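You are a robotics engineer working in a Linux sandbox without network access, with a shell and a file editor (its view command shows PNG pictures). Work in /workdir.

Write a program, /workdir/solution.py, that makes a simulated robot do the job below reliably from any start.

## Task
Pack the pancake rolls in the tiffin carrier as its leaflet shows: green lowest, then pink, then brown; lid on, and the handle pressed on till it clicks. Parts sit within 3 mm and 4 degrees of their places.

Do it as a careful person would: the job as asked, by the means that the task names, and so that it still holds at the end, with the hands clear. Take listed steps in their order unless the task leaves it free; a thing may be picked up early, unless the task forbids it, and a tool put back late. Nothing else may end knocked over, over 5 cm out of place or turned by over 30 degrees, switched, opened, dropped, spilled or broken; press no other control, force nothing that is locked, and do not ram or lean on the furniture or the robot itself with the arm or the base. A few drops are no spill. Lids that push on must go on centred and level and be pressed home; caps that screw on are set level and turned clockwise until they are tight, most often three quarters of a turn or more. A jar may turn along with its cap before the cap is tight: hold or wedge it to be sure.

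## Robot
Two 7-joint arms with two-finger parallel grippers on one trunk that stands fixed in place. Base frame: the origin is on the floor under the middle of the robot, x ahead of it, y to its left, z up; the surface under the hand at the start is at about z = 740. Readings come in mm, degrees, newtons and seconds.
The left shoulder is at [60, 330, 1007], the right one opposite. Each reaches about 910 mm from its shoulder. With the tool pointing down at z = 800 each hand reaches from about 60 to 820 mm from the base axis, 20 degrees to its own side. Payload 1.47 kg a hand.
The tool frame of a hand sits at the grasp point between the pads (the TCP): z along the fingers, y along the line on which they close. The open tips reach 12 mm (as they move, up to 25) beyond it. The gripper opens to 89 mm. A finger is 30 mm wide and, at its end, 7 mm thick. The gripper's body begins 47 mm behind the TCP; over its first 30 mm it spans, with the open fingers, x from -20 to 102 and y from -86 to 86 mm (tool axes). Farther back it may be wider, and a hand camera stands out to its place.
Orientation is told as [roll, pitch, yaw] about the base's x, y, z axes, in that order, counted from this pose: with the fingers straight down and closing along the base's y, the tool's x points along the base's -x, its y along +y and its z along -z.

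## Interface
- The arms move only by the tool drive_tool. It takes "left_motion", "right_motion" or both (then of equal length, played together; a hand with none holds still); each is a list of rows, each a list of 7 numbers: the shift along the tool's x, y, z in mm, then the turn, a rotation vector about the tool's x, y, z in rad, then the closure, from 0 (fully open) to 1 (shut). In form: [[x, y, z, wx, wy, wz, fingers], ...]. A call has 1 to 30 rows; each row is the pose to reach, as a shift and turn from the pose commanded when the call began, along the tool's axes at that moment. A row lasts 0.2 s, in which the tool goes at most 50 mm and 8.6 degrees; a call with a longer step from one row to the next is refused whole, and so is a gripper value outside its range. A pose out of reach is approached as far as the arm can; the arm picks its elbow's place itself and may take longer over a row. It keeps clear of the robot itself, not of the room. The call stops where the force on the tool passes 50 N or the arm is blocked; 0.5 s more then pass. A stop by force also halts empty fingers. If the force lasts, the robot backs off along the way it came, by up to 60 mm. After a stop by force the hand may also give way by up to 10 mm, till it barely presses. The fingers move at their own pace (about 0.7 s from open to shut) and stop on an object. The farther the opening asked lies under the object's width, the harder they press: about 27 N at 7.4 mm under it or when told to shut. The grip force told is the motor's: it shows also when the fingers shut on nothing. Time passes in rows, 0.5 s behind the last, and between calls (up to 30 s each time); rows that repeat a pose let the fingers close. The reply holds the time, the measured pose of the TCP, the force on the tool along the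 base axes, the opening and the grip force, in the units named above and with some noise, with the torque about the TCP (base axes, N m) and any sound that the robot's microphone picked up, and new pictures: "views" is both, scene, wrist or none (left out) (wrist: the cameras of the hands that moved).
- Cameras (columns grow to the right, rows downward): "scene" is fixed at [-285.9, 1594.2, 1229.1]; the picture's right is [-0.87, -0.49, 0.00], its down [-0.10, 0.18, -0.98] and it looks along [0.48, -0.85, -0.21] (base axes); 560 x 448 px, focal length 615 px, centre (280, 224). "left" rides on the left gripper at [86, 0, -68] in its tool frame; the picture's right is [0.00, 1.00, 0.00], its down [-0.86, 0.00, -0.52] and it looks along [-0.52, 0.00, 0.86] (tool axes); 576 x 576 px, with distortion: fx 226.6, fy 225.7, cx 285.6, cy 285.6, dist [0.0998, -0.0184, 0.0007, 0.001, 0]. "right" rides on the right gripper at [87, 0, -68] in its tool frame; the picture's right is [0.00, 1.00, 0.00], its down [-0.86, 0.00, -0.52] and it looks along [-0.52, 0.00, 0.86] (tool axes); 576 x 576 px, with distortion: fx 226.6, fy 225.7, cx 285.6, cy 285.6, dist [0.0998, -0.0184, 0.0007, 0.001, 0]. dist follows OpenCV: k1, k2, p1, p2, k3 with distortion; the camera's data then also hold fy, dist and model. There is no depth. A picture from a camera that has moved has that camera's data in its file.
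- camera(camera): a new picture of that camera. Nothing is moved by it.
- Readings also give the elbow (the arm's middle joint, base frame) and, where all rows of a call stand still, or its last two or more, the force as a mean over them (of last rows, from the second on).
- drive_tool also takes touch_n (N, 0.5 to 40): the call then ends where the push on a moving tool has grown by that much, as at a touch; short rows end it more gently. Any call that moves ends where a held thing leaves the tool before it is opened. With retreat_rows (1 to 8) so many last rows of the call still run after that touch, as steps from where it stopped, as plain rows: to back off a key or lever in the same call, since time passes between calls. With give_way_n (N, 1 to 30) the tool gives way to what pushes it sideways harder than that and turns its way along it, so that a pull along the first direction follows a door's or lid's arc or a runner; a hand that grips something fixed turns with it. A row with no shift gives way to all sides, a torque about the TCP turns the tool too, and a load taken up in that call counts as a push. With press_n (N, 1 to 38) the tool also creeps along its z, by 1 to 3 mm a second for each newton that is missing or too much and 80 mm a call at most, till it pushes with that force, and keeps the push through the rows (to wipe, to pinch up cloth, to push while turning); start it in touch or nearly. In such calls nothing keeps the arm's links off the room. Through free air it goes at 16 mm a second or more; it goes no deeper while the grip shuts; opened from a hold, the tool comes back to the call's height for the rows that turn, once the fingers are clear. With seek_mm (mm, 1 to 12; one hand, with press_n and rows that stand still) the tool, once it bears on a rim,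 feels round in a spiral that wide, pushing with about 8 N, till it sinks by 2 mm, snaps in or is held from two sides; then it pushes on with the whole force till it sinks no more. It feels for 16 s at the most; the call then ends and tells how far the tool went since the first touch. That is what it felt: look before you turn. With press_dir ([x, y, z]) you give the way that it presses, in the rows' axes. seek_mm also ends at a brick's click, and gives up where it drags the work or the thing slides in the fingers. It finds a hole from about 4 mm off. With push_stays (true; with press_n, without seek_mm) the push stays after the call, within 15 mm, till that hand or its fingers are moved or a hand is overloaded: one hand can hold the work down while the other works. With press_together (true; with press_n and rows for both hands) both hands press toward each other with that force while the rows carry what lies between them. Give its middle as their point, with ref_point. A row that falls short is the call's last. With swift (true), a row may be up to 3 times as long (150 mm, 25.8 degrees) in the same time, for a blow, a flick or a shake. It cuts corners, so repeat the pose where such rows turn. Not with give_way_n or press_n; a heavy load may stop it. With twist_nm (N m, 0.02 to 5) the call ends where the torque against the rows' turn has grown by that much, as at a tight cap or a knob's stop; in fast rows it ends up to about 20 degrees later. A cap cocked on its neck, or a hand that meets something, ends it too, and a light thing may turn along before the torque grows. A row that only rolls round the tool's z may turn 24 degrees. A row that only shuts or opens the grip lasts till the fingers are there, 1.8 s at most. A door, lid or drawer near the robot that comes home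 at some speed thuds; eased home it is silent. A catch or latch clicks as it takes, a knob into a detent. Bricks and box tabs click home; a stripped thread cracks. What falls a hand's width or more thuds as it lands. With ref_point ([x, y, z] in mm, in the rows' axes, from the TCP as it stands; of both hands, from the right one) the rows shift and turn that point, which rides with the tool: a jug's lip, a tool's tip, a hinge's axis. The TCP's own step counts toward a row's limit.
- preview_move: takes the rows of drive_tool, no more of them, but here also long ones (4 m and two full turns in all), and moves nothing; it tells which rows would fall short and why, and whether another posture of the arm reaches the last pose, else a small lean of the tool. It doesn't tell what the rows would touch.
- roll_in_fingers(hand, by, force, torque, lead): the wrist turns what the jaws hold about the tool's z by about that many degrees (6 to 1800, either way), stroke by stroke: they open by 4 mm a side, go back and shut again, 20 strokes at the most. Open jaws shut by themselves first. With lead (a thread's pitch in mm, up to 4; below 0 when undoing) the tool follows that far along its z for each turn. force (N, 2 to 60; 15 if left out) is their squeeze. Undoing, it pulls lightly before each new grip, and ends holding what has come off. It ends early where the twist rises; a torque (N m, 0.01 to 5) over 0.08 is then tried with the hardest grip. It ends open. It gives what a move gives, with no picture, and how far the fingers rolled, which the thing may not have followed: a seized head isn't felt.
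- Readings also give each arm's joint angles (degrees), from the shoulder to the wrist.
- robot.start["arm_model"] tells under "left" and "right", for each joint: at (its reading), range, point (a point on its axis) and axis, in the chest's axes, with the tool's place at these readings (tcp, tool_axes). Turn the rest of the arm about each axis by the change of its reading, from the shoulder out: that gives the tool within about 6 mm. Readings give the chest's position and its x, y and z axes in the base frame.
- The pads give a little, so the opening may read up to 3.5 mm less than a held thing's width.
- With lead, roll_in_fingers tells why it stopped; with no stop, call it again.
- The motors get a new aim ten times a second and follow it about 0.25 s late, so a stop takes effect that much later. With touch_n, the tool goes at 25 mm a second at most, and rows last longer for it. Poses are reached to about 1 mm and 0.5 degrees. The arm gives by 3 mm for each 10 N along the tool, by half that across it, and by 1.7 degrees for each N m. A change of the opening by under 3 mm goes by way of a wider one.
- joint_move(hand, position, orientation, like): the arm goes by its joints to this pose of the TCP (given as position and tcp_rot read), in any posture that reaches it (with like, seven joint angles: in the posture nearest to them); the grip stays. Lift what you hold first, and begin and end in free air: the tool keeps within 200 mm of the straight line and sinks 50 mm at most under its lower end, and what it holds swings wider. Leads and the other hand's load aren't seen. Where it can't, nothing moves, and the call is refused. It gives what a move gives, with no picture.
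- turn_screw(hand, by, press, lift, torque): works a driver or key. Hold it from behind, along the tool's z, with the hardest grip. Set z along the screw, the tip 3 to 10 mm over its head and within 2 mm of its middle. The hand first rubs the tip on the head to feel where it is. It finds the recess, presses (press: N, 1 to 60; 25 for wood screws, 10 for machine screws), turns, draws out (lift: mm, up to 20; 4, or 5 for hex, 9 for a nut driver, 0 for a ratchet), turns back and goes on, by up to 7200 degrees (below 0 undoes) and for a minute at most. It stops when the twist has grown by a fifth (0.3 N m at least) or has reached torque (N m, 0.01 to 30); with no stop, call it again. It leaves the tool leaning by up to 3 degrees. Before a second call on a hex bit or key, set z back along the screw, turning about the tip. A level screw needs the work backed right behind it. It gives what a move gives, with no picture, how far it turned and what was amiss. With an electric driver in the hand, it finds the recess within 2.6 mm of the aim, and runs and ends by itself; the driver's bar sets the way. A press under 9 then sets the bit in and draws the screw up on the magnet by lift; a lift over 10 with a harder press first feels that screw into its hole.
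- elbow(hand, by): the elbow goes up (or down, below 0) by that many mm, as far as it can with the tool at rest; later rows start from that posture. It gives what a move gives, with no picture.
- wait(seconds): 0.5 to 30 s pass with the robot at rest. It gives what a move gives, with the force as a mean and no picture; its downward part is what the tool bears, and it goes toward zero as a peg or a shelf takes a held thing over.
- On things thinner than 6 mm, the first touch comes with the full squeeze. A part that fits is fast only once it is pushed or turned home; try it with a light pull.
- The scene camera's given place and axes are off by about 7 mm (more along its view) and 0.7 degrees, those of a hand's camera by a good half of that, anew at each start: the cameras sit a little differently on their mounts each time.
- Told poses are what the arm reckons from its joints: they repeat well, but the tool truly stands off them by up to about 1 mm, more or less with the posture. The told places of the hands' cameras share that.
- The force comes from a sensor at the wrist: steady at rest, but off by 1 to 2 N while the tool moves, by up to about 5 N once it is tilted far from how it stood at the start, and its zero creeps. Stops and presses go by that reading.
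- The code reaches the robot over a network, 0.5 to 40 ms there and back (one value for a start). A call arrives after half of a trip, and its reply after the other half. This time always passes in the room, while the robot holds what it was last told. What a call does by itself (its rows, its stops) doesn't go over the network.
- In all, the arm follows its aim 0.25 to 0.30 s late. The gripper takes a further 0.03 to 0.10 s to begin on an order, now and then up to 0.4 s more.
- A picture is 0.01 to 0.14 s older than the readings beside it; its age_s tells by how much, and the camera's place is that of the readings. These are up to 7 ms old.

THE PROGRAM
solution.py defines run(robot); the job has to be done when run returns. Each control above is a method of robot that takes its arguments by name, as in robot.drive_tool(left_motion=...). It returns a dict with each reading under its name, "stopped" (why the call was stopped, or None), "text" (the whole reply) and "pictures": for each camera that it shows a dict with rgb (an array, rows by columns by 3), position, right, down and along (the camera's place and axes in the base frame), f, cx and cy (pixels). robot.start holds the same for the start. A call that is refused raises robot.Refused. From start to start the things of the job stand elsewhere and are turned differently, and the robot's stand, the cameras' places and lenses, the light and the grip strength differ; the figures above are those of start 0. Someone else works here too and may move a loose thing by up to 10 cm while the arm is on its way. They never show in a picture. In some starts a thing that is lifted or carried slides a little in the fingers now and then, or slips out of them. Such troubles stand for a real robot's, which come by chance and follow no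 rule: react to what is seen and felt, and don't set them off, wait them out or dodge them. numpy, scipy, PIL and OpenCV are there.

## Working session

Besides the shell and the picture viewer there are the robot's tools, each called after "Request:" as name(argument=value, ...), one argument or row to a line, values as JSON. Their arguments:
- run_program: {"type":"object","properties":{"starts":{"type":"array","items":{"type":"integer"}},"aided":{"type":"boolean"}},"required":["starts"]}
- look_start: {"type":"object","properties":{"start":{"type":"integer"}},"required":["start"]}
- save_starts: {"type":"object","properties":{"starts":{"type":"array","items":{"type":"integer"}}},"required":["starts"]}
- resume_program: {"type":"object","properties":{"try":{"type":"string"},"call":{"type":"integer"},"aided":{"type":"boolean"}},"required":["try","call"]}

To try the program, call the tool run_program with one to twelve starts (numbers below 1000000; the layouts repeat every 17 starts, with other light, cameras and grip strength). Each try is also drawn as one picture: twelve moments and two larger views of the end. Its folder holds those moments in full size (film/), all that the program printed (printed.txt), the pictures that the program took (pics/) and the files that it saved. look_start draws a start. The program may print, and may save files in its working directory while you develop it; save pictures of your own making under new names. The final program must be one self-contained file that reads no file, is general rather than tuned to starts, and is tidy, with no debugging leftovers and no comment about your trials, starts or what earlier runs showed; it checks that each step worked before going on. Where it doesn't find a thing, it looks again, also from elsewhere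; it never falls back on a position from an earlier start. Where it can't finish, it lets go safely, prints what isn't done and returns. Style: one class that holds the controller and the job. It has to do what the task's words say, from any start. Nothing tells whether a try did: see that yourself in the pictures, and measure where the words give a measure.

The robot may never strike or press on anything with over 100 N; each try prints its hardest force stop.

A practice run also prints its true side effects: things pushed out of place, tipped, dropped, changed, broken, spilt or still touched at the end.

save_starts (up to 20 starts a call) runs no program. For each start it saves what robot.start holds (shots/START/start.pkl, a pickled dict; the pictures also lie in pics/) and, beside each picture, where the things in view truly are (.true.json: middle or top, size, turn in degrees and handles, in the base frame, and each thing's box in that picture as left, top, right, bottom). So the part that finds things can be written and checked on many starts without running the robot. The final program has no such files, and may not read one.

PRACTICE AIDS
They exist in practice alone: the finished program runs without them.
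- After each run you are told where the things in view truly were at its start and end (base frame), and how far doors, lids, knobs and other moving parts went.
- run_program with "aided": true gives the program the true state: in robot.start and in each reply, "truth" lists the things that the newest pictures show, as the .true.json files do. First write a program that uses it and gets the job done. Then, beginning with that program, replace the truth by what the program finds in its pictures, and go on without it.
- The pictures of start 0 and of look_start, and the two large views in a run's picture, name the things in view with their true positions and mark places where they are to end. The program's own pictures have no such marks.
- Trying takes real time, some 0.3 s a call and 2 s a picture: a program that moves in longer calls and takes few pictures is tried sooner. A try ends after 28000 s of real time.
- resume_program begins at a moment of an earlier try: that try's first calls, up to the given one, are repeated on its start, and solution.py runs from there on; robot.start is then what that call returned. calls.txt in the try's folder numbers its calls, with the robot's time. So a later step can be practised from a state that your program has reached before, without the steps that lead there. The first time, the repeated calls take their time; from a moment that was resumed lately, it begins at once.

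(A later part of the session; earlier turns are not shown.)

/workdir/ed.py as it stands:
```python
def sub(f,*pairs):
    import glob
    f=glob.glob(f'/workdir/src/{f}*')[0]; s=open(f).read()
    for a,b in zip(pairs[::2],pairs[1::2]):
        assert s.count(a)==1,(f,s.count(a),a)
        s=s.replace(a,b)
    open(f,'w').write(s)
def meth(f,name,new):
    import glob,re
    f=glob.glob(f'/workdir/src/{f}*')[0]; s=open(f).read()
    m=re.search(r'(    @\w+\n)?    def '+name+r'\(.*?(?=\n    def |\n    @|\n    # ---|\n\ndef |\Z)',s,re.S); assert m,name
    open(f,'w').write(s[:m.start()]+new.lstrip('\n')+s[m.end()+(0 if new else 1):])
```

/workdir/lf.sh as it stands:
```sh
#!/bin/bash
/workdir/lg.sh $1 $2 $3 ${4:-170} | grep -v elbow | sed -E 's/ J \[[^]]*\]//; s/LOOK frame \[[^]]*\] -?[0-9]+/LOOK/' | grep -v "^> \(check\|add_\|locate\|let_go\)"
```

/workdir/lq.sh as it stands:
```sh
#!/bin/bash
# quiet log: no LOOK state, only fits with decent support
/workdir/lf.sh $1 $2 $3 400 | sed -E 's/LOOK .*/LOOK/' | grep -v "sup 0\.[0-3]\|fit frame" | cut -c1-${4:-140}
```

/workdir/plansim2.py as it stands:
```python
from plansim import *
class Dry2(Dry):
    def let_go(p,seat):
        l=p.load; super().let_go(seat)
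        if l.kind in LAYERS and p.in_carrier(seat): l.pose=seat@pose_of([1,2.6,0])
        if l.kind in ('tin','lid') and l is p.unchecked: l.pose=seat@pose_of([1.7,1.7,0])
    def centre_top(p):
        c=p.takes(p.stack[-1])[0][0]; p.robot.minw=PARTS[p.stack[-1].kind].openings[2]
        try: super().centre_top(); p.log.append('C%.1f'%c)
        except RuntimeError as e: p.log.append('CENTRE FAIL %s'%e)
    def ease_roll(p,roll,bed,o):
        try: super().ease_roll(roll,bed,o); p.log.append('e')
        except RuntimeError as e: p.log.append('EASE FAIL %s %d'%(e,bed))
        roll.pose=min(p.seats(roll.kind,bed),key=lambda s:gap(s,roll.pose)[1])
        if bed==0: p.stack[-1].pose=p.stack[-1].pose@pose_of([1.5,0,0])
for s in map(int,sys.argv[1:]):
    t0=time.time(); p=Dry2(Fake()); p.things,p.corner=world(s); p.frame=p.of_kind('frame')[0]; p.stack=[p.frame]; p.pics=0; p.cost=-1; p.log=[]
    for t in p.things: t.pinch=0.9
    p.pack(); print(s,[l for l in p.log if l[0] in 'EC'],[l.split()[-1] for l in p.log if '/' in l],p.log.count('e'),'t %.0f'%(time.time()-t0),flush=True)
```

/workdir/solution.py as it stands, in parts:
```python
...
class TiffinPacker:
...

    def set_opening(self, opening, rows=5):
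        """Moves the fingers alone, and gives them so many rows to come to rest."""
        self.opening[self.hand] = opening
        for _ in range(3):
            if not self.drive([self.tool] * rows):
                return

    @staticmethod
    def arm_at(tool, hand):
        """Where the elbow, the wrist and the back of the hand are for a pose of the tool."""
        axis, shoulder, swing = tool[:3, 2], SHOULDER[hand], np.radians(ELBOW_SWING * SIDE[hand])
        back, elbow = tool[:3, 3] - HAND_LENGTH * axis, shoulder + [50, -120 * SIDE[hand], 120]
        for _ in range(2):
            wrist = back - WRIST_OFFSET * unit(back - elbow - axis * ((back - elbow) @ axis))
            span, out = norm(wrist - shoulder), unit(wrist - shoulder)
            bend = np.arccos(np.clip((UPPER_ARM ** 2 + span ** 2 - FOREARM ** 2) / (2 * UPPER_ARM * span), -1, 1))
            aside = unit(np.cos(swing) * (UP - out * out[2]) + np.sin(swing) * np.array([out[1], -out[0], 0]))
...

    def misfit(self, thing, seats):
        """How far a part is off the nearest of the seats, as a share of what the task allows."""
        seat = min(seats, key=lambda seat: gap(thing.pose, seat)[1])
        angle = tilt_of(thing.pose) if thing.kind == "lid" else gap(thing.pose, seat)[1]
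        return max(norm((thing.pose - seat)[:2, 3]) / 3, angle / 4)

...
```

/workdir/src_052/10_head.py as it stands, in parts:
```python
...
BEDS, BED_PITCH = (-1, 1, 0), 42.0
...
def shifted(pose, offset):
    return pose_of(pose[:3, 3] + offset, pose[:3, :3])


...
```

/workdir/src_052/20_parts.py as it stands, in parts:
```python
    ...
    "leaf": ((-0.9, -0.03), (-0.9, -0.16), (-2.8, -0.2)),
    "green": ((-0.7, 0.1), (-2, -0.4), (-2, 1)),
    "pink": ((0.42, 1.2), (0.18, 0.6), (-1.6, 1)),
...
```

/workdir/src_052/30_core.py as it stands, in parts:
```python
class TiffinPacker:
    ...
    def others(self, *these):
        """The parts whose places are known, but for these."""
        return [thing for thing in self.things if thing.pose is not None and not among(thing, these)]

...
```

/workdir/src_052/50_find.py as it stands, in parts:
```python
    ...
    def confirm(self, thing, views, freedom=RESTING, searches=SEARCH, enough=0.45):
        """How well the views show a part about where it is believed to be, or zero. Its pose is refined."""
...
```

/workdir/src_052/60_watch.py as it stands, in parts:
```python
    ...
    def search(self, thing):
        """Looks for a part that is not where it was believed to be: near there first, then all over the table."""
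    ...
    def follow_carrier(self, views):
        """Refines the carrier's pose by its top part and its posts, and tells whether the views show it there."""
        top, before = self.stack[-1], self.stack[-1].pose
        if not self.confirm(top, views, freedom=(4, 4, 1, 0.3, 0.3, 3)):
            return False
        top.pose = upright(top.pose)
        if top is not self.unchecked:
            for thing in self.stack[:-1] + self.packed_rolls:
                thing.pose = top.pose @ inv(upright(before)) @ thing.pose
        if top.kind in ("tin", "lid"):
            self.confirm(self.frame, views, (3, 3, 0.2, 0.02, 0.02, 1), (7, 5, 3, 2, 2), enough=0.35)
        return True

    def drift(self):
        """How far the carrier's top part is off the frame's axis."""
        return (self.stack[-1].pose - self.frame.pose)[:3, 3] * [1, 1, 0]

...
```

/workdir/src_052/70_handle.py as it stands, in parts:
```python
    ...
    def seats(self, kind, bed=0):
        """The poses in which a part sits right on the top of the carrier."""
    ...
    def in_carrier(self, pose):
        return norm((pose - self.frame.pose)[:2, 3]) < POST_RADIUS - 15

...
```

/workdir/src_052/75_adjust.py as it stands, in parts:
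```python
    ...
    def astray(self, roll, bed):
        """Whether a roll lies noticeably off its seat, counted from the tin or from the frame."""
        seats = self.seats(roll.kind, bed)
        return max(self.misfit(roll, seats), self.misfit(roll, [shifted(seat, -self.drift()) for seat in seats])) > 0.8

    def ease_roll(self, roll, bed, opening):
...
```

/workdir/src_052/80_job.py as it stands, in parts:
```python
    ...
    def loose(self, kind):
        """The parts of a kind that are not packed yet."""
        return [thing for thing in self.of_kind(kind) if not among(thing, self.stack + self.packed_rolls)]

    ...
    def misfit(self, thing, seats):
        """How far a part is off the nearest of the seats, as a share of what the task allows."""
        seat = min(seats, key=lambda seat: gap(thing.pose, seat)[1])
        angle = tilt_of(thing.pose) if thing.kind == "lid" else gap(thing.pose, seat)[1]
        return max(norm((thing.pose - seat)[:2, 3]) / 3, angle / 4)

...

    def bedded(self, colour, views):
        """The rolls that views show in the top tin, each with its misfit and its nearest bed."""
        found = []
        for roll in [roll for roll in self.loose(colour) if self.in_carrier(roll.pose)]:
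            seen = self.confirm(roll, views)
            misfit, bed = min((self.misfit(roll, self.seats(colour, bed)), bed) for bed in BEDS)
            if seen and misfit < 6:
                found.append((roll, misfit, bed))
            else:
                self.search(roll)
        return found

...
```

```bash
cd /workdir && python - <<'E'
from ed import *
sub('20','"green": ((-0.7, 0.1), (-2, -0.4), (-2, 1)),','"green": ((-0.7, 0.1), (-2, -0.4), (-1.3, 1)),')
sub('60','''        top, before = self.stack[-1], self.stack[-1].pose
        if not self.confirm(top, views, freedom=(4, 4, 1, 0.3, 0.3, 3)):
''','''        top, before = self.stack[-1], self.stack[-1].pose
        rest = [thing for thing in self.others(top, self.load) if self.in_carrier(thing.pose)]
        if not self.confirm(top, views, freedom=(4, 4, 1, 0.3, 0.3, 3)):
''','''            for thing in self.stack[:-1] + self.packed_rolls:
''','''            for thing in rest:
''')
meth('80','bedded','''    def bedded(self, colour, views):
        """The rolls that lie in the top tin, each with its misfit and its nearest bed."""
        def nearest(roll):
            return min((self.misfit(roll, self.seats(colour, bed)), bed) for bed in BEDS)

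        rolls = [roll for roll in self.loose(colour) if self.in_carrier(roll.pose)]
        for roll in rolls:
            if not self.confirm(roll, views) or nearest(roll)[0] > 6:
                self.search(roll)
        return [(roll, *nearest(roll)) for roll in rolls if nearest(roll)[0] < 6]
''')
sub('75','''        return max(self.misfit(roll, seats), self.misfit(roll, [shifted(seat, -self.drift()) for seat in seats])) > 0.8
''','''        centred = [shifted(seat, -self.drift()) for seat in seats]
        return max(self.misfit(roll, seats), self.misfit(roll, centred)) > 0.75
''')
E
sed -n 100,104p runs/052_start91/calls.txt | cut -c1-300; grep -n '!!' runs/052_start{85,91,88}/log.txt; grep END runs/052_start{85,91,88}/log.txt | cut -c1-500
```

```text
100 177.5 s drive_tool
101 179.2 s drive_tool
102 180.6 s drive_tool
103 181.5 s drive_tool
104 183.2 s drive_tool
runs/052_start85/log.txt:142:!! pick_up RuntimeError('the fingers met something beside the tin')
runs/052_start85/log.txt:172:!! pick_up RuntimeError('something has been moved at the tin')
runs/052_start91/log.txt:260:!! pick_up RuntimeError('the fingers missed the green')
runs/052_start91/log.txt:855:!! locate_carrier RuntimeError('the hand was stopped on its way')
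runs/052_start88/log.txt:925:!! pick_up RuntimeError('something has been moved at the brown')
runs/052_start88/log.txt:1155:!! check_load RuntimeError('the handle has left the hand')
runs/052_start85/log.txt:END frame [484.0, 60.0] -86 ti(0.0,0.0,767|1,0) ti(0.1,1.0,812|0,0) ti(0.1,1.0,857|1,0) li(0.1,1.0,891|0,0) ha(0.0,0.0,936|0,0) ['#76 the fingers met something beside the tin', '#90 something has been moved at the tin'] calls 845 pics 136 t 1457.7 cpu 169 elbow -277.9
runs/052_start91/log.txt:END frame [449.0, 41.0] -3 ti(-1.0,-0.1,767|1,0) ti(-0.9,-1.1,812|1,0) ti(-1.0,-0.1,857|0,0) li(0.0,0.0,891|0,0) ha(0.0,0.0,936|0,0) ['#151 the fingers missed the green', '#452 the hand was stopped on its way'] calls 586 pics 106 t 1046.5 cpu 137 elbow -357.1
runs/052_start88/log.txt:END frame [614.0, 62.0] -9 ti(-0.0,-0.0,767|0,0) ti(-0.0,-0.0,812|-1,0) ti(0.2,-1.0,857|-1,0) li(-0.0,-0.0,891|0,0) ha(-0.0,-0.0,936|0,0) ['#468 something has been moved at the brown', '#569 the handle has left the hand'] calls 604 pics 112 t 1105.5 cpu 140 elbow -271.8
```

```bash
cd /workdir && ./lq.sh 052_start85 68 92 | cut -c1-190 | grep -v 'sup 0.[0-2]'; echo; ./lq.sh 052_start91 134 152 | cut -c1-190| grep -v 'sup 0.[0-2]'; echo;  ./lq.sh 052_start91 446 462 | cut -c1-190
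```

```text
 #68 t116 l 6 [420.7 81.3 971.8] [-21 18.9 -177] F [-0.3 -0.1 0.5] w 88.7 0.1 
 #69 LOOK
 drift [-0 0 0]
> pick_up tin left [587.5 227.4 790.4 45 -0.1 19]
 #70 t120 l 4 [498.3 148 966.3] [-10.7 19.3 -155.8] F [0 -0.1 0.3] w 23.6 0.1 
 #72 t122 l 5 [573.7 213.6 959.7] [0 18.9 -135.4] F [-0.2 -0.2 0] w 23.6 0.0 
 #73 t128 l 6 {3} [573.4 213.6 846] [-0.1 18.9 -135] F [-0.2 -0.3 0.3] w 23.6 0.1 
 #74 LOOK
 fit tin [74] sup 0.78 [542 279.8 745.8] 44.8 moved 0.8 0.2 err [-0.9 -0.2 2.3] yaw -0.2 tilt 0.2/0
 fit tin [74] sup 0.78 [542 279.8 745.8] 44.8 moved 0.0 0.1 err [-0.9 -0.2 2.3] yaw -0.2 tilt 0.2/0
 #75 t131 l 14 {3} [581.3 220.5 816.5] [-0.2 18.9 -135] F [-0.5 -0.4 1] w 23.6 0.3 ['TOUCH9']
 #76 t132 l 2 [574 213.9 846.1] [-0.1 18.9 -134.9] F [-0.3 -0.5 0.3] w 23.6 0.0 
!! pick_up RuntimeError('the fingers met something beside the tin')
 #77 t135 l 12 [439.8 18.2 967.3] [0 19.2 -135.1] F [-0.3 -0.1 0.6] w 23.6 0.2 
 #78 LOOK
 drift [-0 0 0]
> pick_up tin left [490 326.1 789.2 44.8 0 19]
 #79 t139 l 10 [476.4 312.4 959.9] [-0.1 18.9 -135.1] F [-0.4 -0.3 0.5] w 23.6 0.1 
 #80 t144 l 6 {3} [477 312.7 846.5] [-0.1 18.9 -135.1] F [-0.4 -0.3 0.5] w 23.6 0.1 
 #81 LOOK
> search tin 
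 #83 t149 l 8 [499.6 237.6 987.4] [0 19 -135.2] F [-0.2 -0.2 0.3] w 23.6 0.0 
 #84 LOOK
 fit tin [84] sup 0.69 [564.5 300.8 744.7] -1.3 moved 1.9 1.3 err [-1.5 -0.2 1.2] yaw -47.3 tilt 0.0/0
 fit tin [84] sup 0.69 [564.5 300.8 744.7] -1.2 moved 1.9 1.2 err [-1.5 -0.2 1.2] yaw -47.2 tilt 0.0/0
 fit tin [84] sup 0.79 [564.5 300.7 745] 45.6 moved 0.3 1.2 err [-1.5 -0.3 1.5] yaw -0.4 tilt 0.1/0
 #86 t153 l 1 [521.4 257.7 980.7] [-0.2 12.7 -135.1] F [-0.2 -0.1 0.1] w 23.6 0.1 
 #87 t154 l 1 [541.5 280.6 972] [0.1 6.3 -135.2] F [0.2 0 -0.4] w 23.6 0.1 
 #89 t156 l 2 [562.7 300.4 964.6] [0.2 0.1 -135.4] F [-0.4 -0.2 0.1] w 23.6 0.1 
 #90 LOOK
 fit tin [84, 90] sup 0.74 [564.8 300.1 745.4] 45.1 moved 0.8 1.1 
 fit tin [84, 90] sup 0.74 [564.8 300.1 745.4] 45.1 moved 0.0 0.0 
!! pick_up RuntimeError('something has been moved at the tin')
 #91 t161 l 8 [457.6 51.5 967.7] [0 17.5 -135.2] F [0 -0.3 0.4] w 23.6 0.1 

 #134 t241 r 1 [517.1 -203 777.5] [-16.7 23.8 -154.2] F [0.5 0.8 1.8] w 24.4 0.1 
 #135 t242 r 1 [517.1 -203 777.5] [-16.7 23.8 -154.2] F [0.3 0.6 1.5] w 24.4 0.0 
 #136 t242 r 1 [517.1 -203 777.5] [-16.7 23.8 -154.2] F [0.1 0.7 1.3] w 24.4 0.0 
 #137 t244 r 8 [517.1 -203 777.5] [-16.7 23.8 -154.2] F [0.4 1 1.6] w 23.6 0.1 
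 #138 t245 r 1 [517.1 -203 777.5] [-16.7 23.8 -154.2] F [0.5 0.7 1.7] w 23.6 0.0 
 #139 t246 r 1 [517.1 -203 777.5] [-16.7 23.8 -154.2] F [0 1 1.7] w 23.6 0.1 
 #140 t246 r 1 [517.1 -203 777.5] [-16.7 23.8 -154.2] F [0.2 1 1.5] w 23.6 0.0 
 #141 t249 r 8 [517.1 -203 777.5] [-16.7 23.8 -154.2] F [0.1 0.7 1.6] w 22.3 0.0 
 #142 t249 r 1 [517.1 -203 777.5] [-16.7 23.8 -154.2] F [0.1 0.6 1.4] w 22.3 0.1 
 #143 t250 r 1 [517.1 -203 777.5] [-16.7 23.8 -154.2] F [0.1 0.8 1.7] w 22.3 0.0 
 #144 t251 r 1 [517.1 -203 777.5] [-16.7 23.8 -154.2] F [0.1 0.7 1.5] w 22.3 0.0 
 #145 t253 r 5 [517.1 -203 777.5] [-16.7 23.8 -154.2] F [0.1 0.5 1.6] w 35.5 0.0 
 #146 t254 r 3 [503.8 -228.2 829.9] [-16.2 24.5 -154] F [0.1 0.9 1.2] w 35.5 0.0 
> search green 
 #147 t256 r 8 [468.1 -227.4 987.2] [0 20.4 -147.2] F [-0.3 0.6 0.6] w 35.5 0.0 
 #148 LOOK
 fit green [148] sup 0.92 [555.6 -144.2 756] -149.0 moved 1.0 1.0 err [-0.4 -1.2 0] yaw -0.0 tilt 0.0/0
 #150 t259 r 5 [537.9 -144.3 968.2] [-0.1 20.4 -147.2] F [-0.5 0.3 1] w 35.5 0.1 
 #151 LOOK
 fit green [148, 151] sup 0.92 [555.4 -144.2 756.3] -149.1 moved 0.3 0.7 
!! pick_up RuntimeError('the fingers missed the green')
 #152 t261 r 7 [400.4 10 966.8] [0.1 20.6 -147.2] F [-0.2 0.3 0.9] w 35.5 0.0 

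 #446 LOOK
 fit brown [446] sup 0.98 [510.6 -279.5 756.3] -111.3 moved 0.4 0.1 err [-0.4 -0.5 0.3] yaw -0.3 tilt 0.0/0
 #447 t809 r 14 {3} [514.6 -283.7 777.1] [-15.8 18.3 -116.4] F [0.5 0.6 1.9] w 35.5 0.0 
 #448 t811 r 7 [515.1 -283.4 777.3] [-15.6 18.7 -116.3] F [0.5 0.8 2.2] w 26.8 0.4 
 #449 t813 r 8 [515.3 -283.4 777.7] [-15.6 18.7 -116.3] F [0.7 0.4 2.4] w 24.8 1.4 
 #450 t815 r 6 [515.1 -284 826.7] [-15.9 18.3 -116.4] F [0.5 0.6 1.4] w 24.8 1.4 
> lay_roll -1 
 #451 LOOK
 fit brown [451] sup 0.66 [510.3 -280.6 805.5] -111.3 moved 1.1 0.0 err [-0.7 -0.6 0.5] yaw 0.7 tilt 0.1/2
 fit brown [451] sup 0.67 [510.3 -280.6 805.4] -111.3 moved 1.1 0.0 err [-0.7 -0.6 0.4] yaw 0.7 tilt 0.1/2
 #452 t816 r 12 [516 -287.1 862.5] [-15.4 18.4 -116.5] F [0.2 -1 3] w 24.4 1.1 ['stopped in row 3 (right hand): the held thing left the tool
!! locate_carrier RuntimeError('the hand was stopped on its way')
> lay_roll -1 
 #453 LOOK
 fit brown [453] sup 0.76 [511.4 -283.6 841] -111.5 moved 0.2 0.0 err [-0.6 -0.6 0] yaw 0.5 tilt 0.4/2
 #454 t819 r 12 [570.6 -45.6 970.8] [-16.1 18.3 -98.2] F [0.8 0.7 1.6] w 24.4 1.5 
 #455 LOOK
 fit tin [455] sup 0.85 [448.4 39.9 835] -3.1 moved 0.5 0.1 err [0.4 -1.1 0.5] yaw -0.1 tilt 0.1/0
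 drift [0.4 -0.2 94.8]
 #456 t822 r 6 [424.1 39 965.6] [-15.9 18.4 -98.1] F [0.6 0.6 1.7] w 24.4 1.1 
 #457 t824 r 3 {3} [423.4 39.8 922.7] [-15.9 18.4 -98.1] F [0.5 0.7 1.7] w 24.8 1.6 
 #458 LOOK
 fit brown [458] sup 0.73 [417.7 42.2 901.8] -93.0 moved 0.7 0.0 err [-0.3 -0.8 0.8] yaw 0.0 tilt 0.1/3
 fit tin [458, 455] sup 0.85 [448.1 39.9 834.8] -3.1 moved 0.4 0.1 err [0.1 -1.1 0.3] yaw -0.1 tilt 0.1/0
 drift [-0.3 0.2 94.8]
 #459 t829 r 13 {2} [413.9 39.8 880] [-15.7 18.2 -98.3] F [0.7 0.6 1.6] w 24.8 1.4 
 #460 t830 r 5 [413.9 39.8 880] [-15.7 18.2 -98.3] F [0.5 0.8 1.8] w 29.5 0.0 
 #461 t832 r 5 [422.8 26.6 916.8] [-15.7 18.2 -98.3] F [0.6 0.5 1.6] w 29.2 0.2 
 #462 t833 r 3 [417.6 23.1 964.7] [-13.6 18.6 -103.2] F [0.5 0.3 1.7] w 29.5 0.2 
```

```bash
cd /workdir && cat src/*.py > solution.py && python -m py_compile solution.py && wc -l solution.py && awk 'length>120{print FILENAME": "FNR}' solution.py; python - <<'E'
import ast,re,collections
s=open('solution.py').read(); t=ast.parse(s)
words=collections.Counter(re.findall(r'[A-Za-z_]\w*',s))
names=[n.name for n in ast.walk(t) if isinstance(n,(ast.FunctionDef,ast.ClassDef))]+[x.id for n in t.body if isinstance(n,ast.Assign) for x in ast.walk(n.targets[0]) if isinstance(x,ast.Name)]+[a.asname or a.name for n in t.body if isinstance(n,(ast.Import,ast.ImportFrom)) for a in n.names]
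print('unused',[n for n in names if words[n]<2]); print('classes',[n.name for n in ast.walk(t) if isinstance(n,ast.ClassDef)])
attrs=collections.Counter(re.findall(r'self\.(\w+)',s)); print('attrs once',[a for a,c in attrs.items() if c<2 and words[a]<2])
for f in ast.walk(t):
    if isinstance(f,ast.FunctionDef):
        st={n.id for n in ast.walk(f) if isinstance(n,ast.Name) and isinstance(n.ctx,ast.Store)}|{a.arg for a in f.args.args}; ld={n.id for n in ast.walk(f) if isinstance(n,ast.Name) and isinstance(n.ctx,ast.Load)}
        if st-ld-{'_'}: print('unused local',f.name,st-ld)
L=s.splitlines()
for i,l in enumerate(L):
    if re.match(r'(def |class |@)',l) and not L[i-1].startswith('@') and (L[i-1] or L[i-2] or not L[i-3]): print('spacing',i+1)
    if re.match(r'    (def |@)',l) and not L[i-1].startswith(('    @','def ','    """')) and (L[i-1] or not L[i-2]): print('spacing',i+1)
    if l!=l.rstrip(): print('trailing',i+1)
E
grep -nE '#|print\(|open\(|truth' solution.py | cut -c1-160; export OMP_NUM_THREADS=1 OPENBLAS_NUM_THREADS=1; (timeout 200 python plansim2.py 5 2>&1 | tail -3)
```

```text
1618 solution.py
unused ['run', '__init__']
classes ['TiffinPacker']
attrs once []
unused local misfit {'self'}
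17:# The robot.
30:# The room, counted from the table's far right corner.
35:# The parts. A part's x axis is its long one. Its origin is under its middle, but a roll's is in its middle.
55:# How far a believed pose may be off, along and about a part's own axes.
62:# How many pixels to either side of an outline its edges are sought, round by round.
66:# The places of the table that are searched.
310:# Strokes of the shut fingertips in a roll's frame: the places and attitudes at which they may start, how far they rise
311:# after feeling the floor, and their way. One pushes a roll along. The other grazes its top, to turn it till it lies
312:# flat.
320:# Spans of log(red / green), log(blue / green) and log(brightness), counted from the table's own.
426:    # ---------------------------------------------------------------- moving
629:    # ---------------------------------------------------------------- looking
705:    # ---------------------------------------------------------------- finding parts
910:    # ---------------------------------------------------------------- keeping track of parts
1095:    # ---------------------------------------------------------------- choosing grips
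1180:    # ---------------------------------------------------------------- taking and setting down
1329:    # ---------------------------------------------------------------- putting parts right
1459:    # ---------------------------------------------------------------- the job
1555:                print(f"Not quite done: a {colour} roll stays a little off its seat.")
1589:                print(f"Once more: {mishap}.")
1611:            print("The carrier is packed.")
1613:            print(f"Not done: {', '.join(steps)} ({reason}).")
The carrier is packed.
5 ['C0.0', 'C0.0', 'C0.0', 'C0.0', 'C0.0', 'C0.0', 'C0.0'] ['0.2', '3.1', '1.8', '0.1', '0.0', '1.5', '1.4', '0.3', '0.1', '1.9', '1.6', '0.4', '0.0', '0.4'] 9 t 68
```

```bash
cd /workdir && python - <<'E'
from ed import *
sub('80','    def misfit(self, thing, seats):','    @staticmethod\n    def misfit(thing, seats):')
E
cat src/*.py > solution.py && python -m py_compile solution.py && cp solution.py final_053.py && cp -r src src_053
```

```text
(no output)
```

Request:
run_program(
  starts=[113,114,115,116,117,118,119,120,121,122,123,124],
)

```text
start 113: the program ran to its end; ended at 1204 s after 646 calls; force stops 0; side effects: none; picture: runs/053_start113/film.png
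truly, at the start (base frame, mm): carrier frame middle [608.0, 70.0, 830.0], turned -90.0 degrees; enamel tin middle [543.0, 280.0, 766.0], turned -135.0 degrees; green pancake roll middle [497.0, -138.0, 756.0], turned 51.0 degrees; green pancake roll middle [710.0, -319.0, 756.0], turned -75.0 degrees; green pancake roll middle [641.0, -182.0, 756.0], turned 147.0 degrees; enamel tin middle [543.0, 460.0, 766.0], turned -135.0 degrees; pink pancake roll middle [401.0, 26.0, 752.0], turned -163.0 degrees; pink pancake roll middle [554.0, -312.0, 756.0], turned 35.0 degrees; pink pancake roll middle [625.0, -248.0, 756.0], turned 2.0 degrees; enamel tin middle [717.0, 280.0, 766.0], turned -135.0 degrees; brown pancake roll middle [385.0, -231.0, 752.0], turned 116.0 degrees; brown pancake roll middle [739.0, 119.0, 752.0], turned -22.0 degrees; brown pancake roll middle [584.0, -45.0, 752.0], turned 0.0 degrees; enamel lid middle [717.0, 460.0, 762.0], turned -90.0 degrees; carrier handle middle [745.0, -62.0, 776.0], turned -107.0 degrees; white parts tray middle [618.0, -220.0, 746.0], turned -90.0 degrees
truly, at the end (base frame, mm): carrier frame middle [609.0, 71.0, 830.0], turned -91.0 degrees; enamel tin middle [609.0, 71.0, 767.0], turned 89.0 degrees; enamel tin middle [610.0, 71.0, 812.0], turned 89.0 degrees; enamel tin middle [609.0, 72.0, 857.0], turned 90.0 degrees; enamel lid middle [610.0, 72.0, 891.0], turned -87.0 degrees; carrier handle middle [609.0, 71.0, 936.0], turned -91.0 degrees; red parts tray middle [630.0, 370.0, 746.0], turned -90.0 degrees; white parts tray middle [618.0, -220.0, 746.0], turned -90.0 degrees
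The carrier is packed.

start 114: the program ran to its end; ended at 1356 s after 755 calls; force stops 0; side effects: rantang brown1 broken; picture: runs/053_start114/film.png
truly, at the start (base frame, mm): carrier frame middle [608.0, 70.0, 830.0], turned -90.0 degrees; enamel tin middle [543.0, 280.0, 766.0], turned -135.0 degrees; green pancake roll middle [546.0, -123.0, 756.0], turned 14.0 degrees; green pancake roll middle [407.0, -110.0, 752.0], turned -19.0 degrees; green pancake roll middle [347.0, -352.0, 752.0], turned -111.0 degrees; enamel tin middle [543.0, 460.0, 766.0], turned -135.0 degrees; pink pancake roll middle [537.0, -224.0, 756.0], turned 109.0 degrees; pink pancake roll middle [476.0, -446.0, 752.0], turned 67.0 degrees; pink pancake roll middle [461.0, 81.0, 752.0], turned -118.0 degrees; enamel tin middle [717.0, 280.0, 766.0], turned -135.0 degrees; brown pancake roll middle [411.0, -197.0, 752.0], turned -78.0 degrees; brown pancake roll middle [621.0, -182.0, 756.0], turned 90.0 degrees; brown pancake roll middle [611.0, -333.0, 756.0], turned 44.0 degrees; enamel lid middle [717.0, 460.0, 762.0], turned -90.0 degrees; carrier handle middle [730.0, -213.0, 778.0], turned -90.0 degrees; white parts tray middle [620.0, -212.0, 746.0], turned -90.0 degrees
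truly, at the end (base frame, mm): carrier frame middle [608.0, 70.0, 830.0], turned -90.0 degrees; enamel tin middle [609.0, 70.0, 767.0], turned 91.0 degrees; enamel tin middle [609.0, 71.0, 812.0], turned 90.0 degrees; enamel tin middle [608.0, 70.0, 857.0], turned 91.0 degrees; enamel lid middle [608.0, 71.0, 891.0], turned -134.0 degrees; carrier handle middle [608.0, 70.0, 936.0], turned -90.0 degrees; red parts tray middle [630.0, 370.0, 746.0], turned -90.0 degrees; white parts tray middle [620.0, -212.0, 746.0], turned -90.0 degrees; red checked napkin middle [555.0, 636.0, 763.0], its own corners [[555.0, 730.0, 741.0], [655.0, 673.0, 741.0], [584.0, 586.0, 744.0], [464.0, 651.0, 741.0]], 19% lying open
Once more: the brown has left the hand.
The carrier is packed.

start 115: the program ran to its end; ended at 1238 s after 714 calls; force stops 0; side effects: none; picture: runs/053_start115/film.png
truly, at the start (base frame, mm): carrier frame middle [416.0, -36.0, 830.0], turned -95.0 degrees; enamel tin middle [543.0, 180.0, 766.0], turned -135.0 degrees; green pancake roll middle [721.0, -380.0, 756.0], turned 82.0 degrees; green pancake roll middle [516.0, -342.0, 756.0], turned 86.0 degrees; green pancake roll middle [521.0, -251.0, 756.0], turned -73.0 degrees; enamel tin middle [543.0, 360.0, 766.0], turned -135.0 degrees; pink pancake roll middle [535.0, -168.0, 756.0], turned -180.0 degrees; pink pancake roll middle [518.0, -425.0, 756.0], turned -1.0 degrees; pink pancake roll middle [651.0, -195.0, 756.0], turned -108.0 degrees; enamel tin middle [717.0, 180.0, 766.0], turned -135.0 degrees; brown pancake roll middle [475.0, -503.0, 752.0], turned -177.0 degrees; brown pancake roll middle [715.0, -281.0, 756.0], turned 88.0 degrees; brown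 pancake roll middle [626.0, -363.0, 756.0], turned 65.0 degrees; enamel lid middle [717.0, 360.0, 762.0], turned -90.0 degrees; carrier handle middle [659.0, -75.0, 774.0], turned 16.0 degrees; white parts tray middle [619.0, -312.0, 746.0], turned -91.0 degrees
truly, at the end (base frame, mm): carrier frame middle [416.0, -37.0, 830.0], turned -95.0 degrees; enamel tin middle [417.0, -37.0, 767.0], turned 85.0 degrees; green pancake roll middle [413.0, -79.0, 761.0], turned 175.0 degrees; enamel tin middle [417.0, -37.0, 812.0], turned 86.0 degrees; pink pancake roll middle [414.0, -80.0, 806.0], turned 177.0 degrees; enamel tin middle [416.0, -38.0, 857.0], turned 85.0 degrees; enamel lid middle [417.0, -38.0, 891.0], turned -45.0 degrees; carrier handle middle [416.0, -37.0, 936.0], turned 85.0 degrees; red checked napkin middle [555.0, 536.0, 763.0], its own corners [[554.0, 631.0, 741.0], [655.0, 573.0, 741.0], [584.0, 486.0, 744.0], [464.0, 552.0, 741.0]], 19% lying open; white parts tray middle [619.0, -312.0, 746.0], turned -91.0 degrees; red parts tray middle [630.0, 270.0, 746.0], turned -90.0 degrees
Once more: the brown has left the hand.
The carrier is packed.

start 116: the program ran to its end; ended at 885 s after 480 calls; force stops 0; side effects: none; picture: runs/053_start116/film.png
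truly, at the start (base frame, mm): carrier frame middle [595.0, 41.0, 830.0], turned -90.0 degrees; enamel tin middle [543.0, 280.0, 766.0], turned -135.0 degrees; green pancake roll middle [364.0, -66.0, 752.0], turned 170.0 degrees; green pancake roll middle [444.0, -255.0, 752.0], turned 93.0 degrees; green pancake roll middle [625.0, -191.0, 756.0], turned 1.0 degrees; enamel tin middle [543.0, 460.0, 766.0], turned -135.0 degrees; pink pancake roll middle [525.0, -206.0, 756.0], turned 40.0 degrees; pink pancake roll middle [517.0, -293.0, 756.0], turned -77.0 degrees; pink pancake roll middle [435.0, 55.0, 752.0], turned -55.0 degrees; enamel tin middle [717.0, 280.0, 766.0], turned -135.0 degrees; brown pancake roll middle [640.0, -125.0, 756.0], turned 47.0 degrees; brown pancake roll middle [742.0, 85.0, 752.0], turned 137.0 degrees; brown pancake roll middle [617.0, -347.0, 756.0], turned 23.0 degrees; enamel lid middle [717.0, 460.0, 762.0], turned -90.0 degrees; carrier handle middle [728.0, -220.0, 778.0], turned -90.0 degrees; white parts tray middle [618.0, -220.0, 746.0], turned -90.0 degrees
truly, at the end (base frame, mm): carrier frame middle [595.0, 41.0, 830.0], turned -90.0 degrees; enamel tin middle [596.0, 42.0, 767.0], turned 90.0 degrees; enamel tin middle [596.0, 41.0, 812.0], turned 90.0 degrees; enamel tin middle [596.0, 41.0, 857.0], turned 90.0 degrees; enamel lid middle [595.0, 41.0, 891.0], turned -89.0 degrees; carrier handle middle [595.0, 41.0, 936.0], turned -90.0 degrees; red parts tray middle [630.0, 370.0, 746.0], turned -90.0 degrees; white parts tray middle [618.0, -220.0, 746.0], turned -90.0 degrees
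The carrier is packed.

start 117: the program ran to its end; ended at 1025 s after 525 calls; force stops 0; side effects: none; picture: runs/053_start117/film.png
truly, at the start (base frame, mm): carrier frame middle [655.0, 6.0, 830.0], turned -89.0 degrees; enamel tin middle [593.0, 230.0, 766.0], turned -135.0 degrees; green pancake roll middle [556.0, -315.0, 756.0], turned 63.0 degrees; green pancake roll middle [443.0, -112.0, 752.0], turned -141.0 degrees; green pancake roll middle [624.0, -226.0, 756.0], turned 180.0 degrees; enamel tin middle [593.0, 410.0, 766.0], turned -135.0 degrees; pink pancake roll middle [454.0, -446.0, 752.0], turned 158.0 degrees; pink pancake roll middle [651.0, -145.0, 756.0], turned -40.0 degrees; pink pancake roll middle [673.0, -398.0, 756.0], turned -148.0 degrees; enamel tin middle [767.0, 230.0, 766.0], turned -135.0 degrees; brown pancake roll middle [783.0, 28.0, 752.0], turned 33.0 degrees; brown pancake roll middle [532.0, -45.0, 752.0], turned -55.0 degrees; brown pancake roll middle [447.0, -218.0, 752.0], turned 101.0 degrees; enamel lid middle [767.0, 410.0, 762.0], turned -90.0 degrees; carrier handle middle [755.0, -183.0, 776.0], turned -88.0 degrees; white parts tray middle [668.0, -270.0, 746.0], turned -90.0 degrees
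truly, at the end (base frame, mm): carrier frame middle [656.0, 6.0, 830.0], turned -90.0 degrees; enamel tin middle [656.0, 6.0, 767.0], turned 90.0 degrees; enamel tin middle [656.0, 5.0, 812.0], turned 90.0 degrees; enamel tin middle [656.0, 7.0, 857.0], turned -89.0 degrees; enamel lid middle [656.0, 5.0, 891.0], turned -134.0 degrees; carrier handle middle [656.0, 6.0, 936.0], turned -89.0 degrees; red checked napkin middle [605.0, 586.0, 763.0], its own corners [[604.0, 681.0, 741.0], [705.0, 623.0, 741.0], [634.0, 536.0, 744.0], [514.0, 602.0, 741.0]], 19% lying open
Once more: the fingers missed the green.
The carrier is packed.

start 118: the program ran to its end; ended at 1462 s after 795 calls; force stops 0; side effects: none; picture: runs/053_start118/film.png
truly, at the start (base frame, mm): carrier frame middle [744.0, 51.0, 830.0], turned 179.0 degrees; enamel tin middle [581.0, 270.0, 766.0], turned -129.0 degrees; green pancake roll middle [504.0, 90.0, 752.0], turned 104.0 degrees; green pancake roll middle [563.0, 5.0, 752.0], turned -23.0 degrees; green pancake roll middle [671.0, -155.0, 756.0], turned -174.0 degrees; enamel tin middle [564.0, 449.0, 766.0], turned -129.0 degrees; pink pancake roll middle [568.0, -163.0, 756.0], turned -2.0 degrees; pink pancake roll middle [570.0, -291.0, 756.0], turned 91.0 degrees; pink pancake roll middle [700.0, -244.0, 756.0], turned -159.0 degrees; enamel tin middle [755.0, 287.0, 766.0], turned -129.0 degrees; brown pancake roll middle [710.0, -321.0, 756.0], turned -59.0 degrees; brown pancake roll middle [467.0, -161.0, 752.0], turned 102.0 degrees; brown pancake roll middle [585.0, -441.0, 752.0], turned -148.0 degrees; enamel lid middle [737.0, 466.0, 762.0], turned -84.0 degrees; carrier handle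 middle [778.0, -220.0, 778.0], turned -90.0 degrees; white parts tray middle [668.0, -220.0, 746.0], turned -90.0 degrees
truly, at the end (base frame, mm): carrier frame middle [743.0, 53.0, 830.0], turned 177.0 degrees; enamel tin middle [743.0, 52.0, 767.0], turned 178.0 degrees; enamel tin middle [742.0, 53.0, 812.0], turned 177.0 degrees; enamel tin middle [742.0, 53.0, 857.0], turned 177.0 degrees; enamel lid middle [743.0, 53.0, 891.0], turned -86.0 degrees; carrier handle middle [743.0, 53.0, 936.0], turned -2.0 degrees; red parts tray middle [659.0, 368.0, 746.0], turned -84.0 degrees
Once more: the brown needs another grip.
The carrier is packed.

start 119: the program ran to its end; ended at 1234 s after 699 calls; force stops 0; side effects: rantang brown0 broken; picture: runs/053_start119/film.png
truly, at the start (base frame, mm): carrier frame middle [485.0, 60.0, 830.0], turned -86.0 degrees; enamel tin middle [543.0, 280.0, 766.0], turned -135.0 degrees; green pancake roll middle [745.0, 44.0, 752.0], turned 74.0 degrees; green pancake roll middle [579.0, -120.0, 756.0], turned 148.0 degrees; green pancake roll middle [325.0, -117.0, 752.0], turned 90.0 degrees; enamel tin middle [543.0, 460.0, 766.0], turned -135.0 degrees; pink pancake roll middle [518.0, -206.0, 756.0], turned -161.0 degrees; pink pancake roll middle [424.0, -350.0, 752.0], turned -21.0 degrees; pink pancake roll middle [651.0, -218.0, 756.0], turned -77.0 degrees; enamel tin middle [717.0, 280.0, 766.0], turned -135.0 degrees; brown pancake roll middle [687.0, -423.0, 752.0], turned 39.0 degrees; brown pancake roll middle [619.0, 88.0, 752.0], turned -96.0 degrees; brown pancake roll middle [587.0, -305.0, 756.0], turned -20.0 degrees; enamel lid middle [717.0, 460.0, 762.0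], turned -90.0 degrees; carrier handle middle [728.0, -220.0, 778.0], turned -90.0 degrees; white parts tray middle [618.0, -220.0, 746.0], turned -90.0 degrees
truly, at the end (base frame, mm): carrier frame middle [486.0, 60.0, 830.0], turned -85.0 degrees; enamel tin middle [486.0, 59.0, 767.0], turned 96.0 degrees; enamel tin middle [486.0, 59.0, 812.0], turned 93.0 degrees; enamel tin middle [486.0, 60.0, 857.0], turned 95.0 degrees; enamel lid middle [486.0, 60.0, 891.0], turned -84.0 degrees; carrier handle middle [486.0, 60.0, 936.0], turned -86.0 degrees; red parts tray middle [630.0, 370.0, 746.0], turned -90.0 degrees; white parts tray middle [618.0, -220.0, 746.0], turned -90.0 degrees; red checked napkin middle [555.0, 636.0, 763.0], its own corners [[554.0, 731.0, 741.0], [655.0, 673.0, 741.0], [584.0, 586.0, 744.0], [464.0, 652.0, 741.0]], 19% lying open
Once more: the brown has left the hand.
The carrier is packed.

start 120: the program ran to its end; ended at 1108 s after 595 calls; force stops 0; side effects: none; picture: runs/053_start120/film.png
truly, at the start (base frame, mm): carrier frame middle [652.0, 112.0, 830.0], turned -96.0 degrees; enamel tin middle [593.0, 330.0, 766.0], turned -135.0 degrees; green pancake roll middle [494.0, 121.0, 752.0], turned -23.0 degrees; green pancake roll middle [559.0, -262.0, 756.0], turned -27.0 degrees; green pancake roll middle [776.0, 116.0, 752.0], turned 63.0 degrees; enamel tin middle [593.0, 510.0, 766.0], turned -135.0 degrees; pink pancake roll middle [628.0, -51.0, 756.0], turned 68.0 degrees; pink pancake roll middle [648.0, -153.0, 756.0], turned -108.0 degrees; pink pancake roll middle [765.0, -297.0, 756.0], turned 9.0 degrees; enamel tin middle [767.0, 330.0, 766.0], turned -135.0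 degrees; brown pancake roll middle [411.0, -94.0, 752.0], turned 49.0 degrees; brown pancake roll middle [476.0, 35.0, 752.0], turned 137.0 degrees; brown pancake roll middle [404.0, -313.0, 752.0], turned 0.0 degrees; enamel lid middle [767.0, 510.0, 762.0], turned -90.0 degrees; carrier handle middle [719.0, -108.0, 778.0], turned -79.0 degrees; white parts tray middle [668.0, -170.0, 746.0], turned -90.0 degrees
truly, at the end (base frame, mm): carrier frame middle [652.0, 112.0, 830.0], turned -96.0 degrees; enamel tin middle [652.0, 112.0, 767.0], turned 85.0 degrees; enamel tin middle [652.0, 112.0, 812.0], turned 85.0 degrees; enamel tin middle [652.0, 112.0, 857.0], turned -96.0 degrees; enamel lid middle [651.0, 112.0, 891.0], turned -97.0 degrees; carrier handle middle [652.0, 112.0, 936.0], turned -96.0 degrees
The carrier is packed.

start 121: the program ran to its end; ended at 1460 s after 819 calls; force stops 0; side effects: rantang pink1 broken; picture: runs/053_start121/film.png
truly, at the start (base frame, mm): carrier frame middle [587.0, 65.0, 830.0], turned 87.0 degrees; enamel tin middle [543.0, 280.0, 766.0], turned -135.0 degrees; green pancake roll middle [729.0, 53.0, 752.0], turned -135.0 degrees; green pancake roll middle [444.0, -393.0, 752.0], turned 90.0 degrees; green pancake roll middle [624.0, -235.0, 756.0], turned -86.0 degrees; enamel tin middle [543.0, 460.0, 766.0], turned -135.0 degrees; pink pancake roll middle [542.0, -181.0, 756.0], turned 126.0 degrees; pink pancake roll middle [396.0, -8.0, 752.0], turned 15.0 degrees; pink pancake roll middle [600.0, -458.0, 752.0], turned -84.0 degrees; enamel tin middle [717.0, 280.0, 766.0], turned -135.0 degrees; brown pancake roll middle [375.0, -230.0, 752.0], turned -177.0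 degrees; brown pancake roll middle [444.0, 76.0, 752.0], turned 18.0 degrees; brown pancake roll middle [557.0, -273.0, 756.0], turned 52.0 degrees; enamel lid middle [717.0, 460.0, 762.0], turned -90.0 degrees; carrier handle middle [728.0, -220.0, 778.0], turned -90.0 degrees; red parts tray middle [630.0, 370.0, 746.0], turned -90.0 degrees
truly, at the end (base frame, mm): carrier frame middle [588.0, 66.0, 830.0], turned 86.0 degrees; enamel tin middle [589.0, 65.0, 767.0], turned 86.0 degrees; enamel tin middle [589.0, 66.0, 812.0], turned 86.0 degrees; enamel tin middle [588.0, 66.0, 857.0], turned 86.0 degrees; enamel lid middle [588.0, 65.0, 891.0], turned -139.0 degrees; carrier handle middle [588.0, 66.0, 936.0], turned -94.0 degrees; red parts tray middle [630.0, 370.0, 746.0], turned -90.0 degrees; white parts tray middle [618.0, -220.0, 746.0], turned -90.0 degrees
Once more: the roll met something on its way into the tin.
Once more: the green has left the hand.
Once more: the hand was stopped on its way.
Once more: the green has left the hand.
Once more: the green has been moved.
Once more: the tin did not go down the posts.
Once more: the pink has left the hand.
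Once more: the fingers missed the pink.
The carrier is packed.

start 122: the program ran to its end; ended at 1025 s after 554 calls; force stops 0; side effects: none; picture: runs/053_start122/film.png
truly, at the start (base frame, mm): carrier frame middle [614.0, 63.0, 830.0], turned -8.0 degrees; enamel tin middle [543.0, 280.0, 766.0], turned -135.0 degrees; green pancake roll middle [449.0, 105.0, 752.0], turned -123.0 degrees; green pancake roll middle [390.0, -179.0, 752.0], turned -52.0 degrees; green pancake roll middle [363.0, -354.0, 752.0], turned -145.0 degrees; enamel tin middle [543.0, 460.0, 766.0], turned -135.0 degrees; pink pancake roll middle [399.0, 11.0, 752.0], turned -156.0 degrees; pink pancake roll middle [706.0, -447.0, 752.0], turned 160.0 degrees; pink pancake roll middle [520.0, -130.0, 756.0], turned -121.0 degrees; enamel tin middle [717.0, 280.0, 766.0], turned -135.0 degrees; brown pancake roll middle [518.0, -220.0, 756.0], turned -1.0 degrees; brown pancake roll middle [622.0, -106.0, 756.0], turned -99.0 degrees; brown pancake roll middle [564.0, -313.0, 756.0], turned -87.0 degrees; enamel lid middle [717.0, 460.0, 762.0], turned -90.0 degrees; carrier handle middle [735.0, -227.0, 778.0], turned 77.0 degrees; white parts tray middle [618.0, -220.0, 746.0], turned -90.0 degrees
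truly, at the end (base frame, mm): carrier frame middle [614.0, 64.0, 830.0], turned -8.0 degrees; enamel tin middle [615.0, 64.0, 767.0], turned 172.0 degrees; enamel tin middle [614.0, 64.0, 812.0], turned 172.0 degrees; enamel tin middle [613.0, 64.0, 857.0], turned 172.0 degrees; enamel lid middle [614.0, 64.0, 891.0], turned 127.0 degrees; carrier handle middle [614.0, 64.0, 936.0], turned -8.0 degrees; red parts tray middle [630.0, 370.0, 746.0], turned -90.0 degrees; white parts tray middle [618.0, -220.0, 746.0], turned -90.0 degrees
The carrier is packed.

start 123: the program ran to its end; ended at 1724 s after 991 calls; force stops 0; side effects: none; picture: runs/053_start123/film.png
truly, at the start (base frame, mm): carrier frame middle [655.0, 120.0, 830.0], turned -90.0 degrees; enamel tin middle [593.0, 331.0, 766.0], turned -135.0 degrees; green pancake roll middle [493.0, 91.0, 752.0], turned -89.0 degrees; green pancake roll middle [582.0, -213.0, 756.0], turned 63.0 degrees; green pancake roll middle [598.0, -91.0, 756.0], turned -40.0 degrees; enamel tin middle [593.0, 511.0, 766.0], turned -135.0 degrees; pink pancake roll middle [517.0, -404.0, 752.0], turned -176.0 degrees; pink pancake roll middle [568.0, -284.0, 756.0], turned 0.0 degrees; pink pancake roll middle [674.0, -234.0, 756.0], turned -42.0 degrees; enamel tin middle [767.0, 331.0, 766.0], turned -135.0 degrees; brown pancake roll middle [497.0, -102.0, 752.0], turned -94.0 degrees; brown pancake roll middle [769.0, 113.0, 752.0], turned 80.0 degrees; brown pancake roll middle [474.0, -246.0, 752.0], turned -13.0 degrees; enamel lid middle [767.0, 511.0, 762.0], turned -90.0 degrees; carrier handle middle [778.0, -170.0, 778.0], turned -90.0 degrees
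truly, at the end (base frame, mm): carrier frame middle [654.0, 120.0, 830.0], turned -89.0 degrees; enamel tin middle [655.0, 120.0, 767.0], turned -89.0 degrees; enamel tin middle [654.0, 121.0, 812.0], turned 93.0 degrees; enamel tin middle [655.0, 122.0, 857.0], turned -88.0 degrees; enamel lid middle [654.0, 121.0, 891.0], turned -132.0 degrees; carrier handle middle [654.0, 120.0, 936.0], turned -89.0 degrees
The carrier is packed.

start 124: the program ran to its end; ended at 1044 s after 566 calls; force stops 0; side effects: none; picture: runs/053_start124/film.png
truly, at the start (base frame, mm): carrier frame middle [638.0, 110.0, 830.0], turned -87.0 degrees; enamel tin middle [593.0, 330.0, 766.0], turned -135.0 degrees; green pancake roll middle [568.0, -56.0, 756.0], turned -3.0 degrees; green pancake roll middle [478.0, -198.0, 752.0], turned -38.0 degrees; green pancake roll middle [635.0, -356.0, 752.0], turned -5.0 degrees; enamel tin middle [593.0, 510.0, 766.0], turned -135.0 degrees; pink pancake roll middle [434.0, -5.0, 752.0], turned 86.0 degrees; pink pancake roll middle [568.0, -249.0, 756.0], turned -94.0 degrees; pink pancake roll middle [675.0, -198.0, 756.0], turned 2.0 degrees; enamel tin middle [767.0, 330.0, 766.0], turned -135.0 degrees; brown pancake roll middle [587.0, -126.0, 756.0], turned -99.0 degrees; brown pancake roll middle [784.0, 41.0, 752.0], turned -3.0 degrees; brown pancake roll middle [675.0, -255.0, 756.0], turned 3.0 degrees; enamel lid middle [767.0, 510.0, 762.0], turned -90.0 degrees; carrier handle middle [721.0, -97.0, 778.0], turned -145.0 degrees; red parts tray middle [680.0, 420.0, 746.0], turned -90.0 degrees
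truly, at the end (base frame, mm): carrier frame middle [560.0, 105.0, 830.0], turned -88.0 degrees; enamel tin middle [560.0, 105.0, 767.0], turned 93.0 degrees; enamel tin middle [560.0, 105.0, 812.0], turned 93.0 degrees; enamel tin middle [559.0, 106.0, 857.0], turned 93.0 degrees; enamel lid middle [558.0, 105.0, 891.0], turned -87.0 degrees; carrier handle middle [560.0, 105.0, 936.0], turned -88.0 degrees
Once more: the carrier has been moved.
The carrier is packed.
```

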